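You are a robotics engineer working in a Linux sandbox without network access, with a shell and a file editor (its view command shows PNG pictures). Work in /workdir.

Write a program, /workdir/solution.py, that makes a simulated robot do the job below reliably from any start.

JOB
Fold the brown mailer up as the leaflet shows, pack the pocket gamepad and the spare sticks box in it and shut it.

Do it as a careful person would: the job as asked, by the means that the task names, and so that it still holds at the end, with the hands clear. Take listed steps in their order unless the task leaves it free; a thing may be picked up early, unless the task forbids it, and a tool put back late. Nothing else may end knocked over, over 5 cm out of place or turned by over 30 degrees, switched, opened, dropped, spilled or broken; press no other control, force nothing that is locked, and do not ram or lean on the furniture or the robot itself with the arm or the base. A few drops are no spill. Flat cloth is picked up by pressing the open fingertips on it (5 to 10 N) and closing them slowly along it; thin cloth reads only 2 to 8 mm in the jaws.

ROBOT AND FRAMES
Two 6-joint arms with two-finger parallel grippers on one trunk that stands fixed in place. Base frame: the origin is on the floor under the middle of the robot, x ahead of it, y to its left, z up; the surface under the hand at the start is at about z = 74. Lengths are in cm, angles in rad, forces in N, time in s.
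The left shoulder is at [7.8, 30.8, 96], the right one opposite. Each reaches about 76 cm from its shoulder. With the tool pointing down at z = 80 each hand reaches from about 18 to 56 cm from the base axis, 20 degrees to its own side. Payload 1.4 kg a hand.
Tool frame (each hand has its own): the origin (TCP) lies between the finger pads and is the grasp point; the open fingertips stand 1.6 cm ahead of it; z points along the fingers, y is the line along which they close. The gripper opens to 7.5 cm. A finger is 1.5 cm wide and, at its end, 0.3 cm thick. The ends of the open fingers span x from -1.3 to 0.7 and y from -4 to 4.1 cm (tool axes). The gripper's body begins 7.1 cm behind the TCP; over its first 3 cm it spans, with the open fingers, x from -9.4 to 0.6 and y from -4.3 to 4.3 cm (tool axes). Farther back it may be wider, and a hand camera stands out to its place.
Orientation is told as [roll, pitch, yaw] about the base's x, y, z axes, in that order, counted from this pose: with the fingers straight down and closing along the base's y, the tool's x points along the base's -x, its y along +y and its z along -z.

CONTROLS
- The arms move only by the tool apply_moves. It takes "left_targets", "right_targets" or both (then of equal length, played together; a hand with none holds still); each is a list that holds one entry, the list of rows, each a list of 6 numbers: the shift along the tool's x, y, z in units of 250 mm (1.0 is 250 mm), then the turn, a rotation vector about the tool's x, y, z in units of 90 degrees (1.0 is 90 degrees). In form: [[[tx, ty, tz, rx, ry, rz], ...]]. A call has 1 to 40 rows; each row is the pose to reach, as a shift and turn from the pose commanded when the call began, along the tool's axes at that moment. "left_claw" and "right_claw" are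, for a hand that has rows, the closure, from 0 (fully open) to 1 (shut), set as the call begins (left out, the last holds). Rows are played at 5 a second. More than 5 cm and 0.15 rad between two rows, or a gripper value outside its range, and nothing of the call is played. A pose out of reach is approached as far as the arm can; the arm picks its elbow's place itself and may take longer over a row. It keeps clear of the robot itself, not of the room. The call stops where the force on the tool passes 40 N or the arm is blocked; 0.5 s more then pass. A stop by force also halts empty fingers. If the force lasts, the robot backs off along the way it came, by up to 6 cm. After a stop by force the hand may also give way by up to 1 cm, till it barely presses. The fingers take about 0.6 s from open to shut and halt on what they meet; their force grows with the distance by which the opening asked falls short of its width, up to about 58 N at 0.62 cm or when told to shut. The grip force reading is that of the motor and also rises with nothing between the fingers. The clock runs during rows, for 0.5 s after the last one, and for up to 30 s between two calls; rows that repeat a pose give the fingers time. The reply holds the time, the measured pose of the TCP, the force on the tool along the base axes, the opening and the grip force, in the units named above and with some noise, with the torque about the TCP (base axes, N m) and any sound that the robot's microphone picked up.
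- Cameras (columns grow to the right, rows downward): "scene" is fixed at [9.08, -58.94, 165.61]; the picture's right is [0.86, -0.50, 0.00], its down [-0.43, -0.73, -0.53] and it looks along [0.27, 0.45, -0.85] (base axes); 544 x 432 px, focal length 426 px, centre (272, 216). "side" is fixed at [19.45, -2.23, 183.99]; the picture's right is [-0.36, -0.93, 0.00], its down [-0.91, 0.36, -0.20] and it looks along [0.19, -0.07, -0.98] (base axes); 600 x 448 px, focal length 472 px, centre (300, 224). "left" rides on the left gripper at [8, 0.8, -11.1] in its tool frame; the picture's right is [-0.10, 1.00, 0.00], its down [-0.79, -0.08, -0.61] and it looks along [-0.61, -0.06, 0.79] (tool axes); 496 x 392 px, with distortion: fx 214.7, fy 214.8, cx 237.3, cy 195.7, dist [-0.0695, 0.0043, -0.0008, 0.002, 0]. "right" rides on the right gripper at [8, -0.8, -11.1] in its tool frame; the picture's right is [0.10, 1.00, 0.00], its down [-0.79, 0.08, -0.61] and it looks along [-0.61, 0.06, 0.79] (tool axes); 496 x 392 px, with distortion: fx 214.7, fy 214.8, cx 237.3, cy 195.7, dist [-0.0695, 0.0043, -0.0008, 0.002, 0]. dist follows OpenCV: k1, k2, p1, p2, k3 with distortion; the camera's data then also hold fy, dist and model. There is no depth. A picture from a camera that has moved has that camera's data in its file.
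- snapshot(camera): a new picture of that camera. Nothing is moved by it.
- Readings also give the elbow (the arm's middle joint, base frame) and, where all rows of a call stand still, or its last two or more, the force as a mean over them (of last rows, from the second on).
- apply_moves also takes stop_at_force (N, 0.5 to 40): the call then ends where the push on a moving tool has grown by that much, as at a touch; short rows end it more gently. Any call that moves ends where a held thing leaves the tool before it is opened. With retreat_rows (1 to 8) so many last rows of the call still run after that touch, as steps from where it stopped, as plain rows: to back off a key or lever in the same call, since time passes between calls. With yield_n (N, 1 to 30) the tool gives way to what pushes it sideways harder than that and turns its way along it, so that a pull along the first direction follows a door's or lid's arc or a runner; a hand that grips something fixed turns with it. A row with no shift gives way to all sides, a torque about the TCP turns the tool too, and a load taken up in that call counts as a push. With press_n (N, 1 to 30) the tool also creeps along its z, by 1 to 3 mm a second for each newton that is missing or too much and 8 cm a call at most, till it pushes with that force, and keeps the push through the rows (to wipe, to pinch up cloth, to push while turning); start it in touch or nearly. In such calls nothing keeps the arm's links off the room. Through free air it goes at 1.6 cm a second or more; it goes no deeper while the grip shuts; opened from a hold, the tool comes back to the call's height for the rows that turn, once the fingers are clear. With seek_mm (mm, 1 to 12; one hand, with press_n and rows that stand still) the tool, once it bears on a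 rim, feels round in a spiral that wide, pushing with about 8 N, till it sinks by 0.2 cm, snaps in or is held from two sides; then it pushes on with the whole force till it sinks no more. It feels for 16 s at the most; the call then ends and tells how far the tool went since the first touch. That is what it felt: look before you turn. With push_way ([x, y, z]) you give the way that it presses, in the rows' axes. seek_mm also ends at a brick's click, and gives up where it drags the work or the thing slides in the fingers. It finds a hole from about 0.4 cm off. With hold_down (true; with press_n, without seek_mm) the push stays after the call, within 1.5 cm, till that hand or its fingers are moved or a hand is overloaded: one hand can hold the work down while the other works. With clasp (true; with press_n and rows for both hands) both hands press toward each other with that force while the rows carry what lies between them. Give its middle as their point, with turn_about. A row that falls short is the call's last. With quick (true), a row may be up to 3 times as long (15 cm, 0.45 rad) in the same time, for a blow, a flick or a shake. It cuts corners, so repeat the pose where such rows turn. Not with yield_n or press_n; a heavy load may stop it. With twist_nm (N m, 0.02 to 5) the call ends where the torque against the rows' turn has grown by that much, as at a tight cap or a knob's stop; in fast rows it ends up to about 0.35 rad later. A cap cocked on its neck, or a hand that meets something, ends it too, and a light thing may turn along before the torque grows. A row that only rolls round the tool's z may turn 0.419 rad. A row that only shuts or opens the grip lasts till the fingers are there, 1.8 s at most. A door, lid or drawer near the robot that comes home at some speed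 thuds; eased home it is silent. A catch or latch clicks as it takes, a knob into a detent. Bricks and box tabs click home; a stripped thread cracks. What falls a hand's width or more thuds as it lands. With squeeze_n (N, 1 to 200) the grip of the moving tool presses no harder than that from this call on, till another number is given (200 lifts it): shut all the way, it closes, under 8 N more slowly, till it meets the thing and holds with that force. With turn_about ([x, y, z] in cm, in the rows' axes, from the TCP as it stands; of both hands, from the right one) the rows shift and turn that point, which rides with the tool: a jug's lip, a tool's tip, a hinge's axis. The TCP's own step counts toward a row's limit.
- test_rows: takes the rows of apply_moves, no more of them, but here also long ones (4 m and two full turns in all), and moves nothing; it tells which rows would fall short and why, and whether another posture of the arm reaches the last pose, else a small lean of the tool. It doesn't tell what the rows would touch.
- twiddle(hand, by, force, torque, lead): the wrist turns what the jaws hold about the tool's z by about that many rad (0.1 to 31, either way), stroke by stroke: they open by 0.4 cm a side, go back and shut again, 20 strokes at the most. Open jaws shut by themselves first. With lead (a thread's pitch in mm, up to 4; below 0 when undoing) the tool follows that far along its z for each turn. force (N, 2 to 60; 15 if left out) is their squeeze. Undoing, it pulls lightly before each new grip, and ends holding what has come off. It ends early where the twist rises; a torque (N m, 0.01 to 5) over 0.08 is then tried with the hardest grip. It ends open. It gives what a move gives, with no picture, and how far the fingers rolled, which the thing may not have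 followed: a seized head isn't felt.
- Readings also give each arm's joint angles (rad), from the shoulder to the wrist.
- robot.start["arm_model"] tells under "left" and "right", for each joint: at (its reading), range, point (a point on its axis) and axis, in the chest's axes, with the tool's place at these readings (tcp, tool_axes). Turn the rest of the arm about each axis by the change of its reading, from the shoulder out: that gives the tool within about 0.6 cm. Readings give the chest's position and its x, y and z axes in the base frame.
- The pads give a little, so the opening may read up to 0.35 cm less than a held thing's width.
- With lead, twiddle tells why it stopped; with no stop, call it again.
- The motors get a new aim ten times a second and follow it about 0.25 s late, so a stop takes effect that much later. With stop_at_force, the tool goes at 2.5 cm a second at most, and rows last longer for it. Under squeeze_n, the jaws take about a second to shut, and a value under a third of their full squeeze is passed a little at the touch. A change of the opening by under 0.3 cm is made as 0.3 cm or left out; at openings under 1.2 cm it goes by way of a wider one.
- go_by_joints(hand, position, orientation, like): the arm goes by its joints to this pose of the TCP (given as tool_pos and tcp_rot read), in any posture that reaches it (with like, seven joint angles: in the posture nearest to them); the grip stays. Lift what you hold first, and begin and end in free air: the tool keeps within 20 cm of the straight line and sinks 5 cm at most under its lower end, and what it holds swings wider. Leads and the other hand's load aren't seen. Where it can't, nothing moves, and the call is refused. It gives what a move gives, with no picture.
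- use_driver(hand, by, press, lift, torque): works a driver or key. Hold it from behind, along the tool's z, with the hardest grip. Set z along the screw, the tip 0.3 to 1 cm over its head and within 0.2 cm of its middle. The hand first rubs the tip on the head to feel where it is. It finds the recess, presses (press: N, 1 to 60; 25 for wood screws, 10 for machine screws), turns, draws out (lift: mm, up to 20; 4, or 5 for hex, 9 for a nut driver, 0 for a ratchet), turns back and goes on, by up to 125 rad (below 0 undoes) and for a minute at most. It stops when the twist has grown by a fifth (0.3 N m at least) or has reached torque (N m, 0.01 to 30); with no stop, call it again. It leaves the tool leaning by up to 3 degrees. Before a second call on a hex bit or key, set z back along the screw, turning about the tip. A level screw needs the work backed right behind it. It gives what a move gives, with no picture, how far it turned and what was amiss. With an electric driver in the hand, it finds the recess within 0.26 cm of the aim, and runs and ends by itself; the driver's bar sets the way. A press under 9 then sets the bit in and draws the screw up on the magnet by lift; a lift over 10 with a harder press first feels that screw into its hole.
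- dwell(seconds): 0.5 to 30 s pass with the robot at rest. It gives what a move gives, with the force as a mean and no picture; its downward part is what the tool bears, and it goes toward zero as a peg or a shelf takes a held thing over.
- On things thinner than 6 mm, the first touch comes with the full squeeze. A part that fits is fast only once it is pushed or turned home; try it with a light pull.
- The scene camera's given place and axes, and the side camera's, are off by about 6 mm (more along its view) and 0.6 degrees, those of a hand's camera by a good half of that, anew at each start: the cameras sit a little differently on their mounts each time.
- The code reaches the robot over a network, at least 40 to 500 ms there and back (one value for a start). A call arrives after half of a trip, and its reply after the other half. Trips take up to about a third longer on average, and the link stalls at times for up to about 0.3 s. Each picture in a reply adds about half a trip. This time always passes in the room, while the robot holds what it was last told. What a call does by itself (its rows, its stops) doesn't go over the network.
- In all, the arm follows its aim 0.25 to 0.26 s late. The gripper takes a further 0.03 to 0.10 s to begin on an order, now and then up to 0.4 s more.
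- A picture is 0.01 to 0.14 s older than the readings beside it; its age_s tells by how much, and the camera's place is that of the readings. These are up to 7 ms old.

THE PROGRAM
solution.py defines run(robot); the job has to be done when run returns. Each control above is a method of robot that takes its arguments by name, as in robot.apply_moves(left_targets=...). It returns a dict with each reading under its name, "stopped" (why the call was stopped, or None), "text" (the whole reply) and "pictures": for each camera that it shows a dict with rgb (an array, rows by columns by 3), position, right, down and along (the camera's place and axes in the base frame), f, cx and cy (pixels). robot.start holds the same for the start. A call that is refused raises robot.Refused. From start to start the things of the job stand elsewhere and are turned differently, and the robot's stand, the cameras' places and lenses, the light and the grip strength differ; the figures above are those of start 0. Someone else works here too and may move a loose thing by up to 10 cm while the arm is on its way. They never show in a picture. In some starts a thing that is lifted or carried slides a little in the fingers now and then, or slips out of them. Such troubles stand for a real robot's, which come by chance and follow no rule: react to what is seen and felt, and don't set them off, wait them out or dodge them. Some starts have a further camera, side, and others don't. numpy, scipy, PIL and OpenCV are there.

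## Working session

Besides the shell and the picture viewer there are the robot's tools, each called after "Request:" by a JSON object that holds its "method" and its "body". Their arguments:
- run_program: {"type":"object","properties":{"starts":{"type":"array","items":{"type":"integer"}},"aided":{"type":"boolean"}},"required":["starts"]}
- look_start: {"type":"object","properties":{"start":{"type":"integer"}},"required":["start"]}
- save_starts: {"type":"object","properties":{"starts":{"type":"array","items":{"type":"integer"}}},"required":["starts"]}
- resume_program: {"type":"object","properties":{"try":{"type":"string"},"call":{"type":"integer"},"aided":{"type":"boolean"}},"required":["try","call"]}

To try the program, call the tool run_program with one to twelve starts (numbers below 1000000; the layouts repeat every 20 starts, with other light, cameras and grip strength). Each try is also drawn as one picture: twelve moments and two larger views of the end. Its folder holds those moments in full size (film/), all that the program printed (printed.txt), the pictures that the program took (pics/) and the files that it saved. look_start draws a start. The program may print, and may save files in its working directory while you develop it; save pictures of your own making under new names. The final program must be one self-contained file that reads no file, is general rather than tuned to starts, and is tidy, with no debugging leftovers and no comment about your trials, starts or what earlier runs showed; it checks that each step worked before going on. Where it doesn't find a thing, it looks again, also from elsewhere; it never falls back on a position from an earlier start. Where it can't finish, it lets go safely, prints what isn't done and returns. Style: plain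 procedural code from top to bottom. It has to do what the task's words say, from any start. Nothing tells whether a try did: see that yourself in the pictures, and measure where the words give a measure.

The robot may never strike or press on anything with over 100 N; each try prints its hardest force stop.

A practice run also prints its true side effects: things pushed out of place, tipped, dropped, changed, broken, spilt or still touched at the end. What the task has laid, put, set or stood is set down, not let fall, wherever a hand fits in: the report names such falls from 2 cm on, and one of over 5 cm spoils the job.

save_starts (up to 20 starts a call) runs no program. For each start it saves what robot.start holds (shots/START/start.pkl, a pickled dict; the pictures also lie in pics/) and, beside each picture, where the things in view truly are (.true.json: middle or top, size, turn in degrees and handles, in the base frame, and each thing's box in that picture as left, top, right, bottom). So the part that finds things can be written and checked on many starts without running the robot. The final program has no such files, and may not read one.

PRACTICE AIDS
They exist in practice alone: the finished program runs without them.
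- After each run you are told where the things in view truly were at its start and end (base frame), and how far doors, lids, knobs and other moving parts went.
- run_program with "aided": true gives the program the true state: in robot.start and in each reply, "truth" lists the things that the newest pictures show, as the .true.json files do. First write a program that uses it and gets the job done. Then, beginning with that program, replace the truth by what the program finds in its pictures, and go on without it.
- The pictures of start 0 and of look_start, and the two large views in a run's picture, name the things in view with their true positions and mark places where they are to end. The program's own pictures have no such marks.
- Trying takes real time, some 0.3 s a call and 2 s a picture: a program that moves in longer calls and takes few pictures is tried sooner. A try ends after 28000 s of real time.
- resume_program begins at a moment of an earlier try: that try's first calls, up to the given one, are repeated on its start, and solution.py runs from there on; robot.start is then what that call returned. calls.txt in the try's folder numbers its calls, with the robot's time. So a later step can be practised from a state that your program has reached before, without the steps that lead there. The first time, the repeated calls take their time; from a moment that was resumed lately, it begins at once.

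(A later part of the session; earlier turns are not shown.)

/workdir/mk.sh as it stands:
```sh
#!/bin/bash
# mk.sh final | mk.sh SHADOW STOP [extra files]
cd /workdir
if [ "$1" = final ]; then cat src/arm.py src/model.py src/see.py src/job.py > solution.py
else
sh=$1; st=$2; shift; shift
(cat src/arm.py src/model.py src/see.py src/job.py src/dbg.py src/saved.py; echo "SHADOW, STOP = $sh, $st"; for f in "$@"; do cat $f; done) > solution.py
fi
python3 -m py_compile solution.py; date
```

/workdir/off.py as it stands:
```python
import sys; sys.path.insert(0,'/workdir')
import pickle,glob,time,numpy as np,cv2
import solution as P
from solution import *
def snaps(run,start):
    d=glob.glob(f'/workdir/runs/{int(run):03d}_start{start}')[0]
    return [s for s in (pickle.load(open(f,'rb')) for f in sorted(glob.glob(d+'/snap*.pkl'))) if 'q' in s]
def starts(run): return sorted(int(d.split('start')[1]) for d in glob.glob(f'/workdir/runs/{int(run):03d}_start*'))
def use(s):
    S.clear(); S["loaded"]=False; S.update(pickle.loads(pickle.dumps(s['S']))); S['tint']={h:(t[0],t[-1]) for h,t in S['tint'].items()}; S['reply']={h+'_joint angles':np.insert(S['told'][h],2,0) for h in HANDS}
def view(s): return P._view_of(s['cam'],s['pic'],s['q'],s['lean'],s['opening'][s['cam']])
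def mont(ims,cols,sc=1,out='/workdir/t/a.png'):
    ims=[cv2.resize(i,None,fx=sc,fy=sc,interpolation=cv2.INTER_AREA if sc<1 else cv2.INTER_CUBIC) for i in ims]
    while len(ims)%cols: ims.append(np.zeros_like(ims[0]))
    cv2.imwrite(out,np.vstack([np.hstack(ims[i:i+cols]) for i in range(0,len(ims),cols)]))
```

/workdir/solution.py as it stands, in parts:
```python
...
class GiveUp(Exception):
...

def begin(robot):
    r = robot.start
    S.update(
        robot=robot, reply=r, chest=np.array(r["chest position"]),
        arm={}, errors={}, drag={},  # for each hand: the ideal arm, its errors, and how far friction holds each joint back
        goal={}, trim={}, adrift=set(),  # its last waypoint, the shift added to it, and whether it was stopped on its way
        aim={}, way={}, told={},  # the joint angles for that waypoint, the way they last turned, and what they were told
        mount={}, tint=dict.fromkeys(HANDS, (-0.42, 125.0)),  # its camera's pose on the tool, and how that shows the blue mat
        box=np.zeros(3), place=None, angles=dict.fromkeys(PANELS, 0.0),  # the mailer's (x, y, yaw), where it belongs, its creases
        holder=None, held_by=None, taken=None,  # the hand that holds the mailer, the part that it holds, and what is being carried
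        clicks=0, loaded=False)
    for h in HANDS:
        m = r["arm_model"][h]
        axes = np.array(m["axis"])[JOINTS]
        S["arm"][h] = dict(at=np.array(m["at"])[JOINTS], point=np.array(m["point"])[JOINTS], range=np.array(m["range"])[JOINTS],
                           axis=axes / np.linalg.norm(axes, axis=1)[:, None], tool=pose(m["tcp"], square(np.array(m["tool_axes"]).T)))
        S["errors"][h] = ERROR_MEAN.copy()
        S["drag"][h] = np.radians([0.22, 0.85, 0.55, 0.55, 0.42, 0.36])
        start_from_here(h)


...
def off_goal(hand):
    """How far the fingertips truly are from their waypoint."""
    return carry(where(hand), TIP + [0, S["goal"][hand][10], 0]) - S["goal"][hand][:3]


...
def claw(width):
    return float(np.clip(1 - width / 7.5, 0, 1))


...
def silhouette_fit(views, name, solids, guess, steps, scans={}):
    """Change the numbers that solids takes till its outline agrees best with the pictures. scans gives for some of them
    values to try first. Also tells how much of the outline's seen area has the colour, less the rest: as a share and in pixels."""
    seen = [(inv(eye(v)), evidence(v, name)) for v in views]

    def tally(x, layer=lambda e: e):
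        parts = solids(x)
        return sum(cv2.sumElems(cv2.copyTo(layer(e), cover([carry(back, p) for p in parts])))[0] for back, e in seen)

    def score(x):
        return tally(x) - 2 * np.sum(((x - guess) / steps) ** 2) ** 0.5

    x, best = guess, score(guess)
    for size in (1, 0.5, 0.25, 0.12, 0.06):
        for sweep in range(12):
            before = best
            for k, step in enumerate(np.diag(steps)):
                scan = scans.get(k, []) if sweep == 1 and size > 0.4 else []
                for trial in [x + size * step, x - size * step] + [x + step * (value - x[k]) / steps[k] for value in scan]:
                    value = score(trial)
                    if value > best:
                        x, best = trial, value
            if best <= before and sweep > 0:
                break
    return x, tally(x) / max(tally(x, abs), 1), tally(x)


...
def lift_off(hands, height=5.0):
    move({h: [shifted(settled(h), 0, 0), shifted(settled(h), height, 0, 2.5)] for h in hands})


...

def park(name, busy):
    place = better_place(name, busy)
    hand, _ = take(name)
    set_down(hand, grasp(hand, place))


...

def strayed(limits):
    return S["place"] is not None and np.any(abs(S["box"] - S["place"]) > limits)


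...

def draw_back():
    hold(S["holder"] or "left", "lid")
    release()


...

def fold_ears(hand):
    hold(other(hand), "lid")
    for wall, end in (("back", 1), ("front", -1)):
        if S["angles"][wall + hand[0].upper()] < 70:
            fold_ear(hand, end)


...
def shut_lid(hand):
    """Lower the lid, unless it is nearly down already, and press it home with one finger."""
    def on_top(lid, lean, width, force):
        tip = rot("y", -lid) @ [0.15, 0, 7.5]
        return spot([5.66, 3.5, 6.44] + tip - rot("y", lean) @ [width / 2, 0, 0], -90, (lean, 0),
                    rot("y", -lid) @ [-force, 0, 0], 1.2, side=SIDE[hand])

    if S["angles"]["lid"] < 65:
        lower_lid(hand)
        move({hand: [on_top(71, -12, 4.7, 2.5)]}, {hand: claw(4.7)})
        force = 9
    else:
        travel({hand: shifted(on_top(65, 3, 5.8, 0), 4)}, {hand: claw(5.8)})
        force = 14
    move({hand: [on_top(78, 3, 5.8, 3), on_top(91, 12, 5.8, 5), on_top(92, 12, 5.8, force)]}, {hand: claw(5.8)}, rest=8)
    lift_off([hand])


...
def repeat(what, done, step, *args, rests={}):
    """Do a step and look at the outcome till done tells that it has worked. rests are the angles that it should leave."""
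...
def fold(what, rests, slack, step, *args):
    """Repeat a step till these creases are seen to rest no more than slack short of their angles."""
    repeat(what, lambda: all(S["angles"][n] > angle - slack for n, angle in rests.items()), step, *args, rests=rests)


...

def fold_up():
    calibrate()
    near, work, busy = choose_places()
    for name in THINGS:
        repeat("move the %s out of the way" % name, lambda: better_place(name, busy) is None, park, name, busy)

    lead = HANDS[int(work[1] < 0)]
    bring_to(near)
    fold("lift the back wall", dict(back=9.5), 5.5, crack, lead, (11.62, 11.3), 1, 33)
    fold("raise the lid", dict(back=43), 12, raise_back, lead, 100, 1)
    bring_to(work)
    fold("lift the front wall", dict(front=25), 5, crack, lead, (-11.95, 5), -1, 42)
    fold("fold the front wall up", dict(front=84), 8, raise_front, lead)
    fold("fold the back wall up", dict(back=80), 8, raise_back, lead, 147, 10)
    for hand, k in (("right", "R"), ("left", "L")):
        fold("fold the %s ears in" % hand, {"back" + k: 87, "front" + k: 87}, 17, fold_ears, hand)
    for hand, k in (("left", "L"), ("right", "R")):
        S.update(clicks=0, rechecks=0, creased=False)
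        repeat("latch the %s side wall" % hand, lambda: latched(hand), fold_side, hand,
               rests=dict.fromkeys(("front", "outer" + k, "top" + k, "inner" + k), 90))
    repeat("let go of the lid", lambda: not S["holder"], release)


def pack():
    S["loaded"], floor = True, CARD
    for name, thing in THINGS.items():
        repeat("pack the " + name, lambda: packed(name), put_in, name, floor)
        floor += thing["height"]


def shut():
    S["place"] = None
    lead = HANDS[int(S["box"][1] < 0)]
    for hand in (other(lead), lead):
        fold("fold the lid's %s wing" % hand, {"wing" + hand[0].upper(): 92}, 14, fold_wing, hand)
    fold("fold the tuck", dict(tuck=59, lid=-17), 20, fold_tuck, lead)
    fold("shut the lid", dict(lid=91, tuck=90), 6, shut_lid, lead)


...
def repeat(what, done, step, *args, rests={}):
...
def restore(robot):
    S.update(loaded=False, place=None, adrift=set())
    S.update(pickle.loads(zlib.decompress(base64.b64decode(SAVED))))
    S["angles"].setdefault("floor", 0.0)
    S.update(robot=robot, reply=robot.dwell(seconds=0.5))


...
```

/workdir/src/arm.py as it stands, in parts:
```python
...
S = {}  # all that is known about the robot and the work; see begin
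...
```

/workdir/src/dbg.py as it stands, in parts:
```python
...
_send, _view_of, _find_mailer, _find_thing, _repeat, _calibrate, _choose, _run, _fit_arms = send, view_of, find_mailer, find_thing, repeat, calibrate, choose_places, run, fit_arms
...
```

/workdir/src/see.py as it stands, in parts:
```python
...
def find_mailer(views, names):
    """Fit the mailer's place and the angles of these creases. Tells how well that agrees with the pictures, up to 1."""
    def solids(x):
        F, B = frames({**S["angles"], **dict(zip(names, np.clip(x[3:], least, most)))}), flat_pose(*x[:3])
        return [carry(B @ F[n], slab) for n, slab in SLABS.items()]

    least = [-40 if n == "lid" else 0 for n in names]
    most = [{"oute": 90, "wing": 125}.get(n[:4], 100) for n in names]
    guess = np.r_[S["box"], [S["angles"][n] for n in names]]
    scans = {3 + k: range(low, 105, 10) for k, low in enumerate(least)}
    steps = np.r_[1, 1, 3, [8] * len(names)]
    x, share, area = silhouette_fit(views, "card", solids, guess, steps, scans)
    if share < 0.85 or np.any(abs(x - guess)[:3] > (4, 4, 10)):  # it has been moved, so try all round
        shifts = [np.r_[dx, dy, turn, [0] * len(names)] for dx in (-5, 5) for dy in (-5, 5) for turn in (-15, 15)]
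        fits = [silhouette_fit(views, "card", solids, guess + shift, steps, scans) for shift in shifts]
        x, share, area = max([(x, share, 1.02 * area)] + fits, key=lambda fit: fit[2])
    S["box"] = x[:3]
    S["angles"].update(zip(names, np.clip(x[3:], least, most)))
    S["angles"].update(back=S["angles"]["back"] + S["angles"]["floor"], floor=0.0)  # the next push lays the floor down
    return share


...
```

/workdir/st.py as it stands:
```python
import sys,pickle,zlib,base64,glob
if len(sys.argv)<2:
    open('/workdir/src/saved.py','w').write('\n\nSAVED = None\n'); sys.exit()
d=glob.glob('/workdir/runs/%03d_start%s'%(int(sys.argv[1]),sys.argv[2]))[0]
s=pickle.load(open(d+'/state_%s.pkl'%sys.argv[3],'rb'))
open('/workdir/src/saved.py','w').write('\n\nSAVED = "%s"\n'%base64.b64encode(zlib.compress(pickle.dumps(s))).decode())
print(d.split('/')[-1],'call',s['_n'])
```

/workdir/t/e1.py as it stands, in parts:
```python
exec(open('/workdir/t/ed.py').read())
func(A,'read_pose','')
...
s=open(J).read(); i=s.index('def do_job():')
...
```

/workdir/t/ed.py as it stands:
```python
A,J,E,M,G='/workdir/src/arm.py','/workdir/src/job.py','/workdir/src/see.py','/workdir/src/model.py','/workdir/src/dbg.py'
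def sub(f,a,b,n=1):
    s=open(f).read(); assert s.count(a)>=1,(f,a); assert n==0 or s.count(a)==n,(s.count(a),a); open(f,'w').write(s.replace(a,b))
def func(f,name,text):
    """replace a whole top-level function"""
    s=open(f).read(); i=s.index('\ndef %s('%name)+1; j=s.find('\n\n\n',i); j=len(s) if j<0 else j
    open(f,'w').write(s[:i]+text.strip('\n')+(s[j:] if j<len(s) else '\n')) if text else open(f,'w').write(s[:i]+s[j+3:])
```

View /workdir/t/a.png

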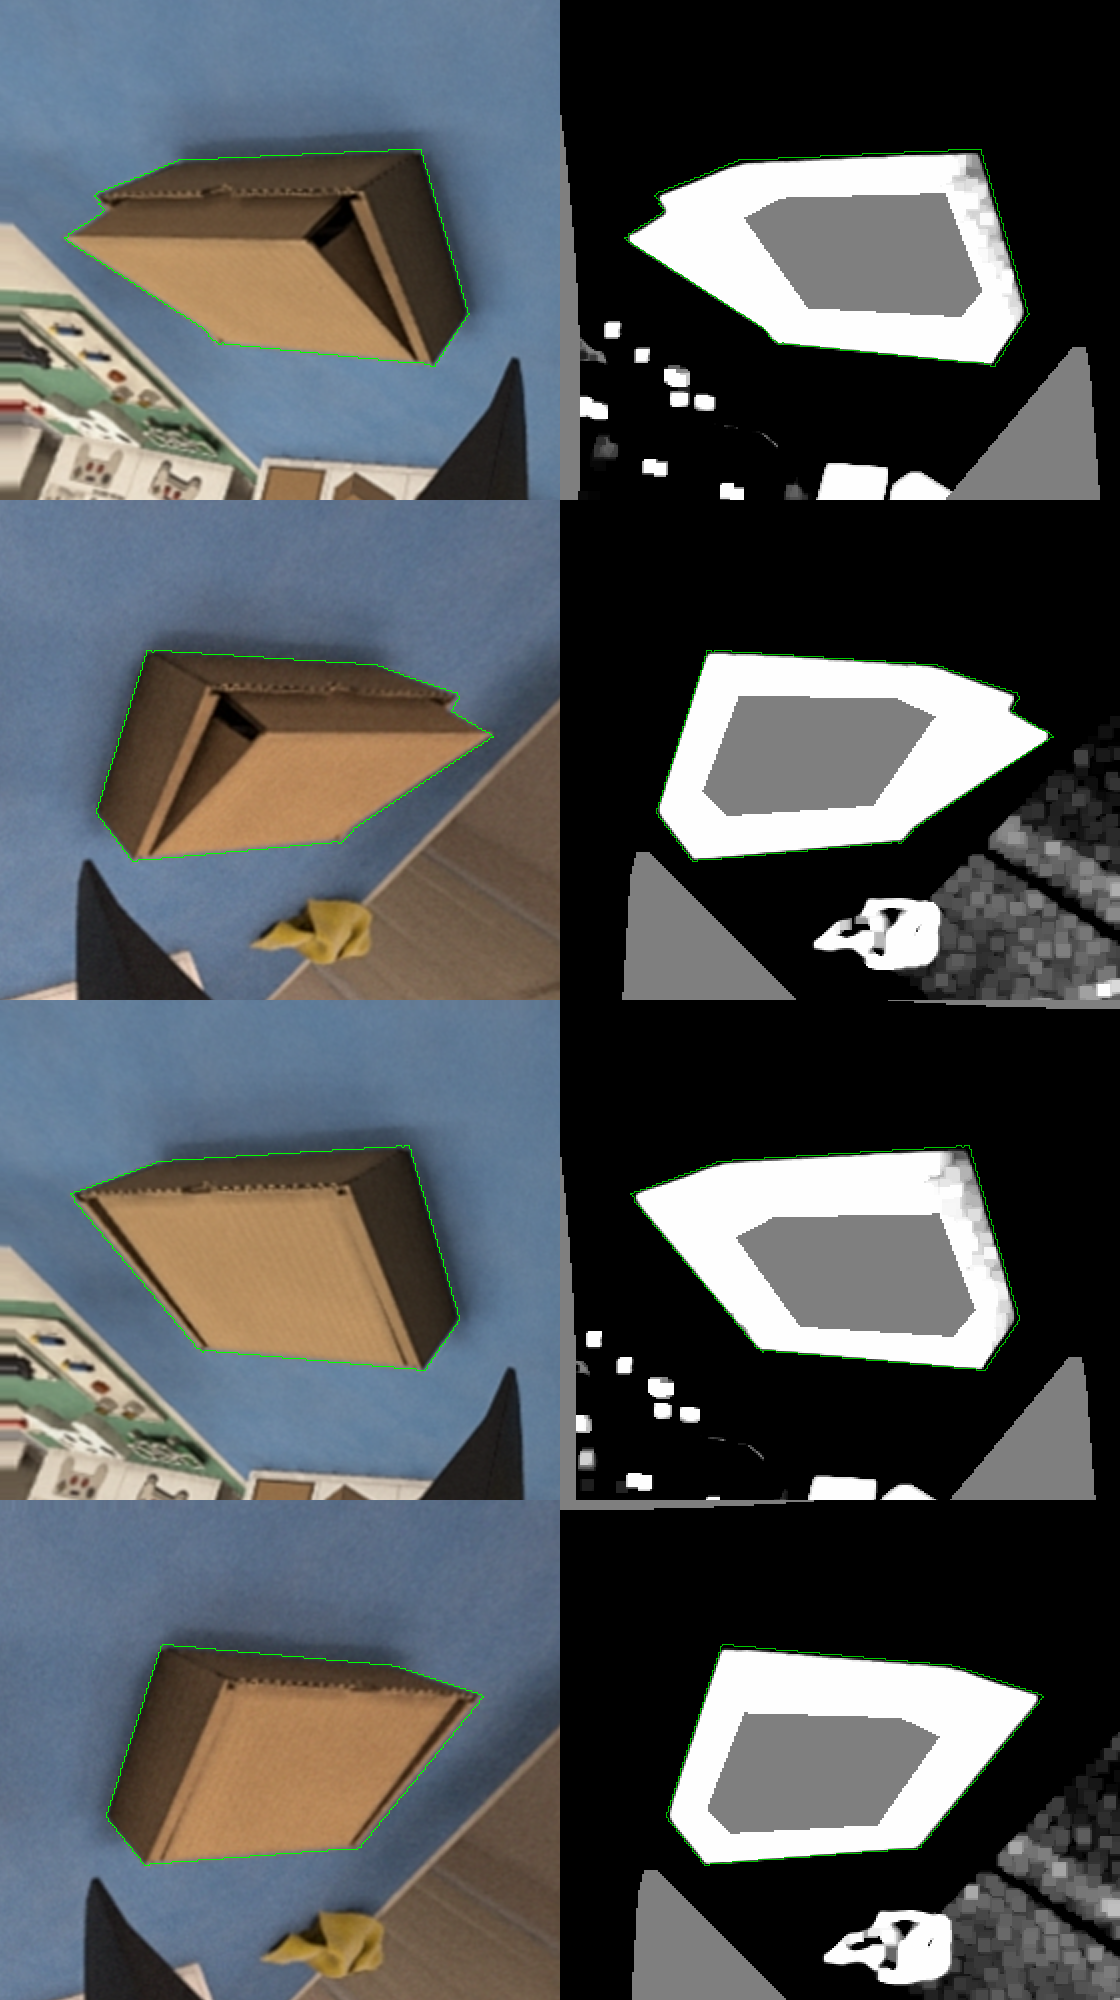

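```bash
cd /workdir; python3 - <<'EOF'
exec(open('/workdir/t/ed.py').read())
sub(E,'''most = [{"oute": 90, "wing": 125}.get(n[:4], 100) for n in names]''','''most = [{"oute": 90, "wing": 125, "tuck": 125}.get(n[:4], 100) for n in names]''')
EOF
./mk.sh 0 99; cat > t/lid1.py <<'EOF'
import sys; sys.path.insert(0,'/workdir')
from off import *
for run in sys.argv[1:]:
  for st in starts(run):
    A=[s for s in snaps(run,st) if s['what']=='shut the lid' and s['S']['holder'] is None and s['angles'].get('lid',0)>20]
    for a,b in zip(A[:-1],A[1:]):
        if (a['cam'],b['cam'])!=('left','right'): continue
        out=[]
        for g in ((91,90),(91,110),(-17,110),(70,110)):
            use(b); vs=[view(a),view(b)]; S['angles'].update(lid=g[0],tuck=g[1])
            sh=P._find_mailer(vs,['lid','tuck']); out.append("%3.0f/%3.0f %.2f"%(S['angles']['lid'],S['angles']['tuck'],sh))
        print(run,st,"true %.0f/%.0f"%(b['angles']['lid'],b['angles']['tuck'])," | ".join(out),flush=True)
EOF
(python3 t/lid1.py 86 83 > t/m1.txt & python3 t/lid1.py 84 > t/m2.txt & python3 t/lid1.py 85 > t/m3.txt & wait); cat t/m1.txt t/m2.txt t/m3.txt
```

```text
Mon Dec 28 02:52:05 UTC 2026
86 749 true 70/103  72/ 99 0.92 |  72/ 99 0.92 |  72/ 99 0.92 |  72/101 0.92
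86 749 true 92/88  91/ 90 0.91 |  91/110 0.91 |  87/110 0.91 |  87/110 0.91
83 34 true 81/97  91/ 84 0.91 |  83/110 0.92 |  82/110 0.92 |  82/110 0.92
83 34 true 81/98  91/ 90 0.93 |  91/110 0.93 |  82/ 92 0.93 |  82/ 92 0.93
83 34 true 81/98  82/ 89 0.94 |  82/ 89 0.94 |  82/110 0.94 |  82/ 92 0.94
83 34 true 82/97  81/ 90 0.94 |  81/ 93 0.94 |  92/110 0.95 |  81/ 90 0.94
83 34 true 85/95  83/ 89 0.95 |  83/ 89 0.95 |  83/ 89 0.95 |  83/ 89 0.95
83 34 true 87/92  83/ 83 0.95 |  83/101 0.96 |  83/ 85 0.96 |  84/110 0.96
83 34 true 89/91  83/ 82 0.98 |  83/ 82 0.98 |  98/ 78 0.97 |  83/ 82 0.98
83 34 true 92/88  82/ 83 0.96 |  82/ 83 0.96 |  82/ 81 0.96 |  82/ 81 0.96
84 330 true 91/88  91/ 90 0.92 |  91/110 0.92 |  87/110 0.92 |  87/110 0.92
84 351 true 91/88  91/ 90 0.93 |  91/ 99 0.93 |  87/110 0.93 |  87/110 0.93
84 372 true 91/88  91/ 90 0.91 |  91/110 0.91 |  87/110 0.91 |  87/110 0.91
84 393 true 91/88  91/ 90 0.92 |  91/110 0.92 |  87/110 0.92 |  87/110 0.92
84 414 true 91/88  91/ 90 0.91 |  91/110 0.91 |  87/110 0.91 |  87/110 0.91
84 435 true 91/88  91/ 90 0.92 |  91/110 0.92 |  87/110 0.92 |  87/110 0.92
84 456 true 91/88  91/ 90 0.90 |  91/110 0.90 |  87/110 0.90 |  87/110 0.90
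84 477 true 91/88  91/ 90 0.92 |  91/110 0.92 |  87/110 0.92 |  87/110 0.92
84 498 true 91/88  91/ 90 0.91 |  91/110 0.91 |  89/110 0.91 |  89/110 0.91
84 519 true 91/88  91/ 90 0.91 |  91/110 0.91 |  91/ 89 0.92 |  91/ 89 0.92
84 540 true 91/88  91/ 90 0.93 |  91/110 0.93 |  87/110 0.93 |  87/110 0.93
84 561 true 91/88  91/ 90 0.88 |  91/110 0.88 |  87/110 0.89 |  87/110 0.89
85 602 true 91/88  91/ 90 0.91 |  91/110 0.91 |  87/110 0.91 |  87/110 0.91
85 623 true 91/89  91/ 90 0.94 |  91/110 0.94 |  87/110 0.93 |  87/110 0.93
85 644 true 91/88  91/ 90 0.91 |  91/110 0.91 |  87/110 0.91 |  87/110 0.91
85 665 true 91/88  91/ 90 0.92 |  91/110 0.92 |  88/110 0.92 |  88/110 0.92
85 686 true 91/88  92/ 90 0.91 |  92/110 0.91 |  88/110 0.91 |  88/110 0.91
85 707 true 91/88  91/ 90 0.93 |  91/110 0.93 |  87/110 0.93 |  87/110 0.93
85 728 true 91/88  91/ 90 0.93 |  91/110 0.93 |  87/110 0.93 |  87/110 0.93
85 749 true 91/88  91/ 90 0.91 |  91/110 0.91 |  87/110 0.91 |  87/110 0.91
85 770 true 91/88  91/ 90 0.92 |  91/110 0.92 |  87/110 0.92 |  87/110 0.92
85 791 true 91/88  91/ 90 0.90 |  91/110 0.90 |  87/110 0.90 |  87/110 0.90
85 812 true 91/88  91/ 90 0.91 |  91/110 0.91 |  87/110 0.91 |  87/110 0.91
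85 833 true 91/88  91/ 90 0.92 |  91/110 0.92 |  87/110 0.92 |  87/110 0.92
```

```bash
cd /workdir; for d in runs/077_* runs/084_* runs/085_*; do grep " shut_lid:" $d/log.txt | tail -1 | sed 's/.*| //' | cut -c1-60; done | awk '{print $2}' | tr -d 'off()' | awk -F, '{printf "%s ", $3} END{print ""}'; grep "shut_lid" runs/083_start34/log.txt | grep "w5.[78]" | cut -c1-200
```

```text
-0.4 -0.1 -0.2 -0.2 -0.2 -0.1 -0.2 -0.1 -0.2 -0.1 -0.1 -0.1 0.0 -0.1 -0.3 -0.1 -0.1 -0.1 -0.1 -0.1 -0.0 -0.1 -0.3 -0.3 -0.2 -0.1 -0.2 0.1 -0.1 -0.2 -0.1 -0.2 -0.1 -0.1 -0.3 0.0 
329 1147 shut_lid:1408<shut:1515  lid=81 tuck=97 | l(-4.6,3.6,7.9) off(0.1,0.1,0.9) F(-2,-2,21) w5.76 
330 1148 lift_off:800<shut_lid:1409   | l(-5.2,4.1,10.9) off(-0.6,0.5,-1.1) F(-0,-1,-1) w5.76 
```

```bash
cd /workdir; python3 - <<'EOF'
exec(open('/workdir/t/ed.py').read())
sub(J,'''{hand: claw(5.8)}, rest=8)
    lift_off([hand])''','''{hand: claw(5.8)}, rest=8)
    S["lid_home"] = off_goal(hand)[2] < 0.5
    lift_off([hand])''')
sub(J,'''"""Lower the lid, unless it is nearly down already, and press it home with one finger."""''','''"""Lower the lid, unless it is nearly down already, and press it with one finger, whose height tells if it has gone home."""''')
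sub(J,'''    fold("shut the lid", dict(lid=91, tuck=90), 6, shut_lid, lead)''','''    repeat("shut the lid", lambda: S["lid_home"] and min(S["angles"]["lid"], S["angles"]["tuck"]) > 75, shut_lid, lead,
           rests=dict(lid=91, tuck=90))''')
sub(A,'''        clicks=0, loaded=False)''','''        clicks=0, rechecks=0, creased=False,  # for the side wall in hand: clicks heard, presses after the first, its crease given
        loaded=False, lid_home=False)  # whether packing has begun, and whether the lid was felt to go all the way down''')
sub(G,'''S.update(loaded=False, place=None, adrift=set())''','''S.update(loaded=False, place=None, adrift=set(), lid_home=False)''')
sub(J,'''def park(name, busy):
''','''def park(name, busy):
    """Move a thing off the part of the table that the folding needs."""
''')
sub(J,'''def draw_back():
''','''def draw_back():
    """Bring the mailer back to its place by the lid, once that stands."""
''')
sub(J,'''def fold_ears(hand):
''','''def fold_ears(hand):
    """Fold in those ears on this hand's side that aren't in yet."""
''')
sub(J,'''def strayed(limits):
''','''def strayed(limits):
    """Whether the mailer is off its place by more than these limits of x, y and yaw."""
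''')
sub(J,'''def fold_up():
''','''def fold_up():
    """Clear room, then fold in the leaflet's order: front and back walls up, ears in, side walls over them."""
''')
sub(J,'''def pack():
''','''def pack():
    """Lay the gamepad in the mailer and the sticks box on it."""
''')
sub(J,'''def shut():
''','''def shut():
    """Fold the lid's wings and tuck, and turn it down with all three inside the walls."""
''')
sub(A,'''def begin(robot):
''','''def begin(robot):
    """Set up what is known before anything has been seen."""
''')
sub(E,'''                for trial in [x + size * step, x - size * step] + [x + step * (value - x[k]) / steps[k] for value in scan]:
                    value = score(trial)
                    if value > best:
                        x, best = trial, value''','''                for changed in [x + size * step, x - size * step] + [x + step * (value - x[k]) / steps[k] for value in scan]:
                    value = score(changed)
                    if value > best:
                        x, best = changed, value''')
EOF
python3 st.py; ./mk.sh final; cp -r src old/src_v11; cp solution.py old/solution_v11.py; tail -75 solution.py; grep -n "SAVED\|SHADOW\|pickle\|truth" solution.py; ls pics start0/pics | head -20
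```

```text
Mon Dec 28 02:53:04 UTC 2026
def bring_to(place):
    """Bring the mailer to (x, y, yaw); from now on it is brought back there whenever it has strayed."""
    S["place"] = place
    repeat("bring the mailer within reach", lambda: not strayed([0.9, 1.6, 3.2]), slide if S["angles"]["back"] < 60 else draw_back)


def choose_places():
    """Where the blank should lie while its lid is raised, where it is folded, and the part of the table that this needs."""
    def area(x0, x1, y):
        return [(x0, -y), (x1, -y), (x1, y), (x0, y)]

    y = np.clip(0.6 * GRID[S["mat"]][:, 1].mean() - 1, -5, 5)
    farthest = max(27.5, GRID[S["mat"]][:, 0].min() + 2)
    room = [x for x in np.arange(27, farthest + 0.1, 0.5) if S["table"][footprint([PANELS["tuck"][3]], np.array([x, y, 0]))].all()]
    near, work = np.array([max(room, default=27), y, 0]), np.array([38.2, y, 0])
    busy = footprint([area(-6, 6, 23.5), area(-6, 0, 28), area(-10, 12, 17)], work) | footprint([area(20, 25, 13)], near)
    for t in np.linspace(0, 1, 12):
        busy |= footprint(BLANK, S["box"] + t * (near - S["box"])) | footprint([area(-6, 6, 23.5)], near + t * (work - near))
    return near, work, busy


def fold_up():
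    """Clear room, then fold in the leaflet's order: front and back walls up, ears in, side walls over them."""
    calibrate()
    near, work, busy = choose_places()
    for name in THINGS:
        repeat("move the %s out of the way" % name, lambda: better_place(name, busy) is None, park, name, busy)

    lead = HANDS[int(work[1] < 0)]
    bring_to(near)
    fold("lift the back wall", dict(back=9.5), 5.5, crack, lead, (11.62, 11.3), 1, 33)
    fold("raise the lid", dict(back=43), 12, raise_back, lead, 100, 1)
    bring_to(work)
    fold("lift the front wall", dict(front=25), 5, crack, lead, (-11.95, 5), -1, 42)
    fold("fold the front wall up", dict(front=84), 8, raise_front, lead)
    fold("fold the back wall up", dict(back=80), 8, raise_back, lead, 147, 10)
    for hand, k in (("right", "R"), ("left", "L")):
        fold("fold the %s ears in" % hand, {"back" + k: 87, "front" + k: 87}, 17, fold_ears, hand)
    for hand, k in (("left", "L"), ("right", "R")):
        S.update(clicks=0, rechecks=0, creased=False)
        repeat("latch the %s side wall" % hand, lambda: latched(hand), fold_side, hand,
               rests=dict.fromkeys(("front", "outer" + k, "top" + k, "inner" + k), 90))
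    repeat("let go of the lid", lambda: not S["holder"], release)


def pack():
    """Lay the gamepad in the mailer and the sticks box on it."""
    S["loaded"], floor = True, CARD
    for name, thing in THINGS.items():
        repeat("pack the " + name, lambda: packed(name), put_in, name, floor)
        floor += thing["height"]


def shut():
    """Fold the lid's wings and tuck, and turn it down with all three inside the walls."""
    S["place"] = None
    lead = HANDS[int(S["box"][1] < 0)]
    for hand in (other(lead), lead):
        fold("fold the lid's %s wing" % hand, {"wing" + hand[0].upper(): 92}, 14, fold_wing, hand)
    fold("fold the tuck", dict(tuck=59, lid=-17), 20, fold_tuck, lead)
    repeat("shut the lid", lambda: S["lid_home"] and min(S["angles"]["lid"], S["angles"]["tuck"]) > 75, shut_lid, lead,
           rests=dict(lid=91, tuck=90))


def run(robot):
    begin(robot)
    to_do = ["fold the mailer up", "pack it", "shut it"]
    try:
        for part in (fold_up, pack, shut):
            part()
            to_do.pop(0)
        print("The mailer is folded, packed and shut.")
    except Exception as why:
        print("Stopped: %s. Still to do: %s." % (why, ", ".join(to_do)))
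        withdraw()
pics:

start0/pics:
000_left.json
000_left.png
000_right.json
000_right.png
000_scene.json
000_scene.png
000_side.json
000_side.png
```

```bash
cd /workdir; ls runs/085_start749/film | head -20; python3 - <<'EOF'
import cv2,numpy as np,glob
a=cv2.imread('/workdir/start0/pics/000_side.png'); b=cv2.imread('/workdir/start0/pics/000_scene.png')
print(a.shape,b.shape)
f=sorted(glob.glob('/workdir/shots/*/pics/*side.png'))
print(len(f), f[:3])
ims=[cv2.imread(x) for x in f[:2]]
cv2.imwrite('/workdir/t/a.png',np.hstack([cv2.resize(i[:230,100:500],None,fx=2,fy=2,interpolation=cv2.INTER_CUBIC) for i in ims]))
EOF
```

```text
00_0s.png
01_35s.png
02_61s.png
03_102s.png
04_148s.png
05_187s.png
06_263s.png
07_334s.png
08_458s.png
09_635s.png
10_710s.png
11_828s.png
(448, 600, 3) (432, 544, 3)
20 ['/workdir/shots/0/pics/000_side.png', '/workdir/shots/1/pics/000_side.png', '/workdir/shots/10/pics/000_side.png']
```

View /workdir/t/a.png

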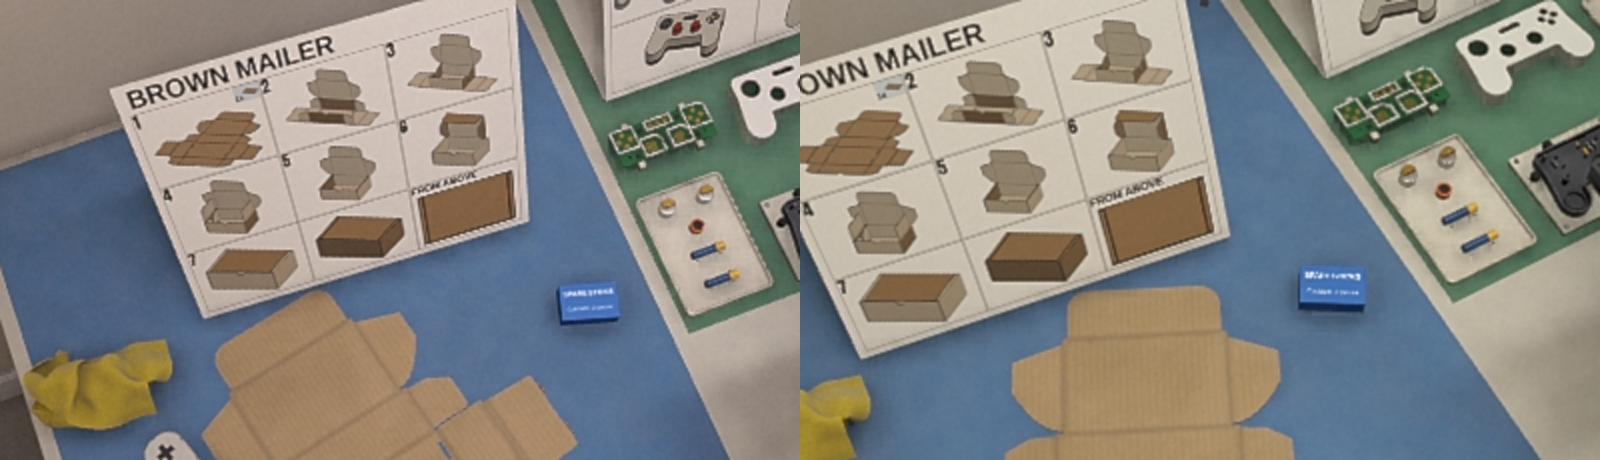

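Request:
{"method": "run_program", "body": {"starts": [854,875,896,917,938,959,980,1001,1022,1043,1064,1085]}}

```text
start 854: the program ran to its end; ended at 838 s after 430 calls; force stops 0; side effects: none; picture: runs/087_start854/film.png
truly, at the start (base frame, cm): brown mailer middle [32.4, 6.5, 74.1], turned -100.0 degrees; pocket gamepad middle [48.9, 26.4, 74.8], turned -73.0 degrees; brown mailer inside top [32.8, 6.4, 74.3], turned -100.0 degrees; spare sticks box middle [49.4, -21.7, 75.0], turned -83.0 degrees; battery cell middle [46.3, -44.4, 74.9], turned -90.0 degrees; battery cell middle [50.3, -44.4, 74.9], turned -90.0 degrees; inner parts tray middle [51.5, -44.4, 74.4], turned -90.0 degrees; speaker middle [53.7, -44.4, 74.9], turned -90.0 degrees; lower shell middle [48.0, -62.0, 75.8], turned -90.0 degrees; rumble motor middle [57.1, -41.8, 75.4], turned -90.0 degrees; rumble motor middle [57.1, -47.0, 75.4], turned -90.0 degrees; brown mailer left inner wall middle [35.7, 26.1, 74.1], turned to 0.0 degrees (shut 90.0, open 0.0); brown mailer right inner wall middle [29.1, -13.1, 74.1], turned to 0.0 degrees (shut 90.0, open 0.0); brown mailer left wall top middle [35.1, 22.8, 74.1], turned to 0.0 degrees (shut 90.0, open 0.0); brown mailer left front ear middle [25.9, 19.8, 74.1], turned to -0.0 degrees (shut 90.0, open 0.0); brown mailer right wall top middle [29.7, -9.7, 74.1], turned to 0.0 degrees (shut 90.0, open 0.0)
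truly, at the end (base frame, cm): brown mailer middle [38.9, -0.6, 74.1], turned -91.0 degrees; pocket gamepad middle [40.2, -0.3, 75.1], turned -90.0 degrees; brown mailer inside top [39.3, -0.6, 74.3], turned -91.0 degrees; spare sticks box middle [40.3, -1.3, 76.9], turned -92.0 degrees; brown mailer right wall top middle [38.7, -10.1, 80.5], turned to 82.2 degrees (shut 90.0, open 0.0); brown mailer left wall top middle [39.0, 9.0, 80.5], turned to 81.8 degrees (shut 90.0, open 0.0); brown mailer right outer wall middle [38.7, -10.4, 77.3], turned to 89.6 degrees (shut 90.0, open 0.0); brown mailer right front ear middle [35.5, -10.0, 77.2], turned to 89.5 degrees (shut 90.0, open 0.0); brown mailer right inner wall middle [38.7, -9.7, 77.4], turned to 97.1 degrees (shut 90.0, open 0.0); brown mailer right lid wing middle [38.8, -9.2, 77.9], turned to 92.1 degrees (shut 90.0, open 0.0); brown mailer left outer wall middle [39.0, 9.3, 77.3], turned to 89.6 degrees (shut 90.0, open 0.0); brown mailer right back ear middle [41.8, -10.1, 77.1], turned to 89.5 degrees (shut 90.0, open 0.0); brown mailer left front ear middle [35.9, 9.0, 77.2], turned to 89.5 degrees (shut 90.0, open 0.0); brown mailer left inner wall middle [39.0, 8.6, 77.4], turned to 97.4 degrees (shut 90.0, open 0.0); brown mailer left lid wing middle [39.1, 8.0, 77.9], turned to 93.5 degrees (shut 90.0, open 0.0); brown mailer left back ear middle [42.1, 8.9, 77.1], turned to 89.5 degrees (shut 90.0, open 0.0)
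truly, parts that move: brown mailer left inner wall turns from 90 (shut) to 0 (open) degrees: 0 at the start, 0 to 111.8 on the way, 97.4 at the end; brown mailer right inner wall turns from 90 (shut) to 0 (open) degrees: 0 at the start, 0 to 111.4 on the way, 97.1 at the end; brown mailer left wall top turns from 90 (shut) to 0 (open) degrees: 0 at the start, -0.9 to 97.8 on the way, 81.8 at the end; brown mailer left front ear turns from 90 (shut) to 0 (open) degrees: -0 at the start, -30.6 to 147.7 on the way, 89.5 at the end; brown mailer right wall top turns from 90 (shut) to 0 (open) degrees: 0 at the start, 0 to 100 on the way, 82.2 at the end; brown mailer right outer wall turns from 90 (shut) to 0 (open) degrees: -0 at the start, -0 to 90.5 on the way, 89.6 at the end; brown mailer right back ear turns from 90 (shut) to 0 (open) degrees: 0 at the start, -0.8 to 161.6 on the way, 89.5 at the end; brown mailer right front ear turns from 90 (shut) to 0 (open) degrees: -0 at the start, -30.6 to 149.2 on the way, 89.5 at the end
The mailer is folded, packed and shut.

start 875: the program ran to its end; ended at 881 s after 509 calls; force stops 1, the hardest at 40 N; side effects: none; picture: runs/087_start875/film.png
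truly, at the start (base frame, cm): brown mailer middle [28.4, -1.4, 74.1], turned -58.0 degrees; pocket gamepad middle [43.1, 25.2, 74.8], turned -94.0 degrees; brown mailer inside top [28.7, -1.2, 74.3], turned -58.0 degrees; spare sticks box middle [43.7, -27.6, 75.0], turned -105.0 degrees; brown mailer right inner wall middle [38.8, -18.4, 74.1], turned to 0.0 degrees (shut 90.0, open 0.0); brown mailer right wall top middle [37.0, -15.5, 74.1], turned to 0.0 degrees (shut 90.0, open 0.0); brown mailer right outer wall middle [35.2, -12.5, 74.1], turned to -0.0 degrees (shut 90.0, open 0.0); brown mailer right front ear middle [27.3, -16.2, 74.1], turned to -0.0 degrees (shut 90.0, open 0.0); brown mailer right back ear middle [42.0, -7.1, 74.1], turned to 0.0 degrees (shut 90.0, open 0.0); brown mailer left outer wall middle [21.5, 9.6, 74.1], turned to -0.0 degrees (shut 90.0, open 0.0); brown mailer left back ear middle [29.4, 13.3, 74.1], turned to 0.0 degrees (shut 90.0, open 0.0); brown mailer left wall top middle [19.7, 12.6, 74.1], turned to 0.0 degrees (shut 90.0, open 0.0); brown mailer back wall middle [35.9, 3.2, 74.1], turned to -0.0 degrees (shut 90.0, open 0.0); brown mailer left inner wall middle [17.9, 15.5, 74.1], turned to 0.0 degrees (shut 90.0, open 0.0); brown mailer left front ear middle [14.7, 4.2, 74.1], turned to -0.0 degrees (shut 90.0, open 0.0); brown mailer left lid wing middle [37.4, 17.1, 74.1], turned to 0.0 degrees (shut 90.0, open 0.0)
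truly, at the end (base frame, cm): brown mailer middle [39.3, -2.9, 74.1], turned -91.0 degrees; pocket gamepad middle [40.5, -2.4, 75.1], turned -89.0 degrees; brown mailer inside top [39.7, -2.9, 74.3], turned -91.0 degrees; spare sticks box middle [40.4, -3.6, 77.0], turned 91.0 degrees; brown mailer left wall top middle [39.5, 6.6, 80.5], turned to 81.5 degrees (shut 90.0, open 0.0); brown mailer right wall top middle [39.1, -12.4, 80.5], turned to 84.5 degrees (shut 90.0, open 0.0); brown mailer left outer wall middle [39.5, 6.9, 77.3], turned to 89.6 degrees (shut 90.0, open 0.0); brown mailer right outer wall middle [39.1, -12.8, 77.3], turned to 89.6 degrees (shut 90.0, open 0.0); brown mailer left inner wall middle [39.5, 6.2, 77.5], turned to 97.8 degrees (shut 90.0, open 0.0); brown mailer left lid wing middle [39.5, 5.7, 77.9], turned to 91.7 degrees (shut 90.0, open 0.0); brown mailer right inner wall middle [39.1, -12.0, 77.4], turned to 94.8 degrees (shut 90.0, open 0.0); brown mailer right front ear middle [36.0, -12.4, 77.2], turned to 89.5 degrees (shut 90.0, open 0.0); brown mailer right lid wing middle [39.3, -11.4, 77.9], turned to 94.8 degrees (shut 90.0, open 0.0); brown mailer left back ear middle [42.5, 6.6, 77.1], turned to 89.5 degrees (shut 90.0, open 0.0); brown mailer right back ear middle [42.2, -12.5, 77.1], turned to 89.5 degrees (shut 90.0, open 0.0); duster middle [55.5, 25.7, 76.1], its own corners [[52.4, 22.1, 74.1], [59.0, 16.8, 74.1], [50.4, 20.6, 74.1], [62.3, 29.4, 74.1]], 18% lying open
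truly, parts that move: brown mailer right inner wall turns from 90 (shut) to 0 (open) degrees: 0 at the start, 0 to 109.2 on the way, 94.8 at the end; brown mailer right wall top turns from 90 (shut) to 0 (open) degrees: 0 at the start, 0 to 99.3 on the way, 84.5 at the end; brown mailer right outer wall turns from 90 (shut) to 0 (open) degrees: -0 at the start, -0 to 90.4 on the way, 89.6 at the end; brown mailer right front ear turns from 90 (shut) to 0 (open) degrees: -0 at the start, -27.9 to 145.6 on the way, 89.5 at the end; brown mailer right back ear turns from 90 (shut) to 0 (open) degrees: 0 at the start, -0.7 to 152.2 on the way, 89.5 at the end; brown mailer left outer wall turns from 90 (shut) to 0 (open) degrees: -0 at the start, -0 to 90.5 on the way, 89.6 at the end; brown mailer left back ear turns from 90 (shut) to 0 (open) degrees: 0 at the start, -5.7 to 156.4 on the way, 89.5 at the end; brown mailer left wall top turns from 90 (shut) to 0 (open) degrees: 0 at the start, -0.8 to 94.5 on the way, 81.5 at the end
bring the mailer within reach: out of reach, approached as far as the arm can: row 6 (row 6: the arm would meet the robot's body; short by 0.8 cm and 0.017 rad); trying again
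lift the front wall: stopped in row 4 (right hand): the force on the tool passed its limit at 40 N (the readings are from after the stop); the commanded pose is now the measured one; trying again
The mailer is folded, packed and shut.

start 896: the program ran to its end; ended at 762 s after 456 calls; force stops 1, the hardest at 40 N; side effects: none; picture: runs/087_start896/film.png
truly, at the start (base frame, cm): brown mailer middle [42.1, 11.4, 74.1], turned -109.0 degrees; pocket gamepad middle [57.1, 39.0, 74.8], turned -34.0 degrees; brown mailer inside top [42.5, 11.3, 74.3], turned -109.0 degrees; spare sticks box middle [58.4, -20.0, 75.0], turned -87.0 degrees; battery cell middle [56.3, -39.4, 74.9], turned -90.0 degrees; battery cell middle [60.3, -39.4, 74.9], turned -90.0 degrees; inner parts tray middle [61.5, -39.4, 74.4], turned -90.0 degrees; lower shell middle [58.1, -57.0, 75.8], turned -90.0 degrees; brown mailer left front ear middle [37.9, 25.6, 74.1], turned to -0.0 degrees (shut 90.0, open 0.0); speaker middle [63.7, -39.4, 74.9], turned -90.0 degrees; brown mailer right inner wall middle [35.5, -7.4, 74.1], turned to 0.0 degrees (shut 90.0, open 0.0); brown mailer left inner wall middle [48.7, 30.2, 74.1], turned to 0.0 degrees (shut 90.0, open 0.0); brown mailer left wall top middle [47.6, 27.0, 74.1], turned to 0.0 degrees (shut 90.0, open 0.0); rumble motor middle [67.1, -42.0, 75.4], turned -90.0 degrees; brown mailer right wall top middle [36.6, -4.1, 74.1], turned to 0.0 degrees (shut 90.0, open 0.0); rumble motor middle [67.1, -36.8, 75.4], turned -90.0 degrees
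truly, at the end (base frame, cm): brown mailer middle [38.1, 3.5, 74.1], turned -90.0 degrees; pocket gamepad middle [39.5, 4.1, 75.1], turned -91.0 degrees; brown mailer inside top [38.5, 3.5, 74.3], turned -90.0 degrees; spare sticks box middle [39.5, 2.5, 77.0], turned 86.0 degrees; brown mailer right wall top middle [38.1, -6.0, 80.5], turned to 81.6 degrees (shut 90.0, open 0.0); brown mailer left wall top middle [38.1, 13.0, 80.5], turned to 81.7 degrees (shut 90.0, open 0.0); brown mailer right outer wall middle [38.1, -6.3, 77.3], turned to 89.6 degrees (shut 90.0, open 0.0); brown mailer left outer wall middle [38.1, 13.4, 77.3], turned to 89.6 degrees (shut 90.0, open 0.0); brown mailer right inner wall middle [38.1, -5.6, 77.5], turned to 97.6 degrees (shut 90.0, open 0.0); brown mailer right front ear middle [34.9, -6.0, 77.2], turned to 89.5 degrees (shut 90.0, open 0.0); brown mailer right lid wing middle [38.1, -5.1, 77.9], turned to 91.2 degrees (shut 90.0, open 0.0); brown mailer right back ear middle [41.1, -6.0, 77.1], turned to 89.5 degrees (shut 90.0, open 0.0); brown mailer left inner wall middle [38.1, 12.7, 77.4], turned to 97.6 degrees (shut 90.0, open 0.0); brown mailer left lid wing middle [38.2, 12.1, 77.9], turned to 91.9 degrees (shut 90.0, open 0.0); brown mailer left back ear middle [41.2, 13.0, 77.1], turned to 89.5 degrees (shut 90.0, open 0.0); brown mailer left front ear middle [35.0, 13.0, 77.2], turned to 89.5 degrees (shut 90.0, open 0.0)
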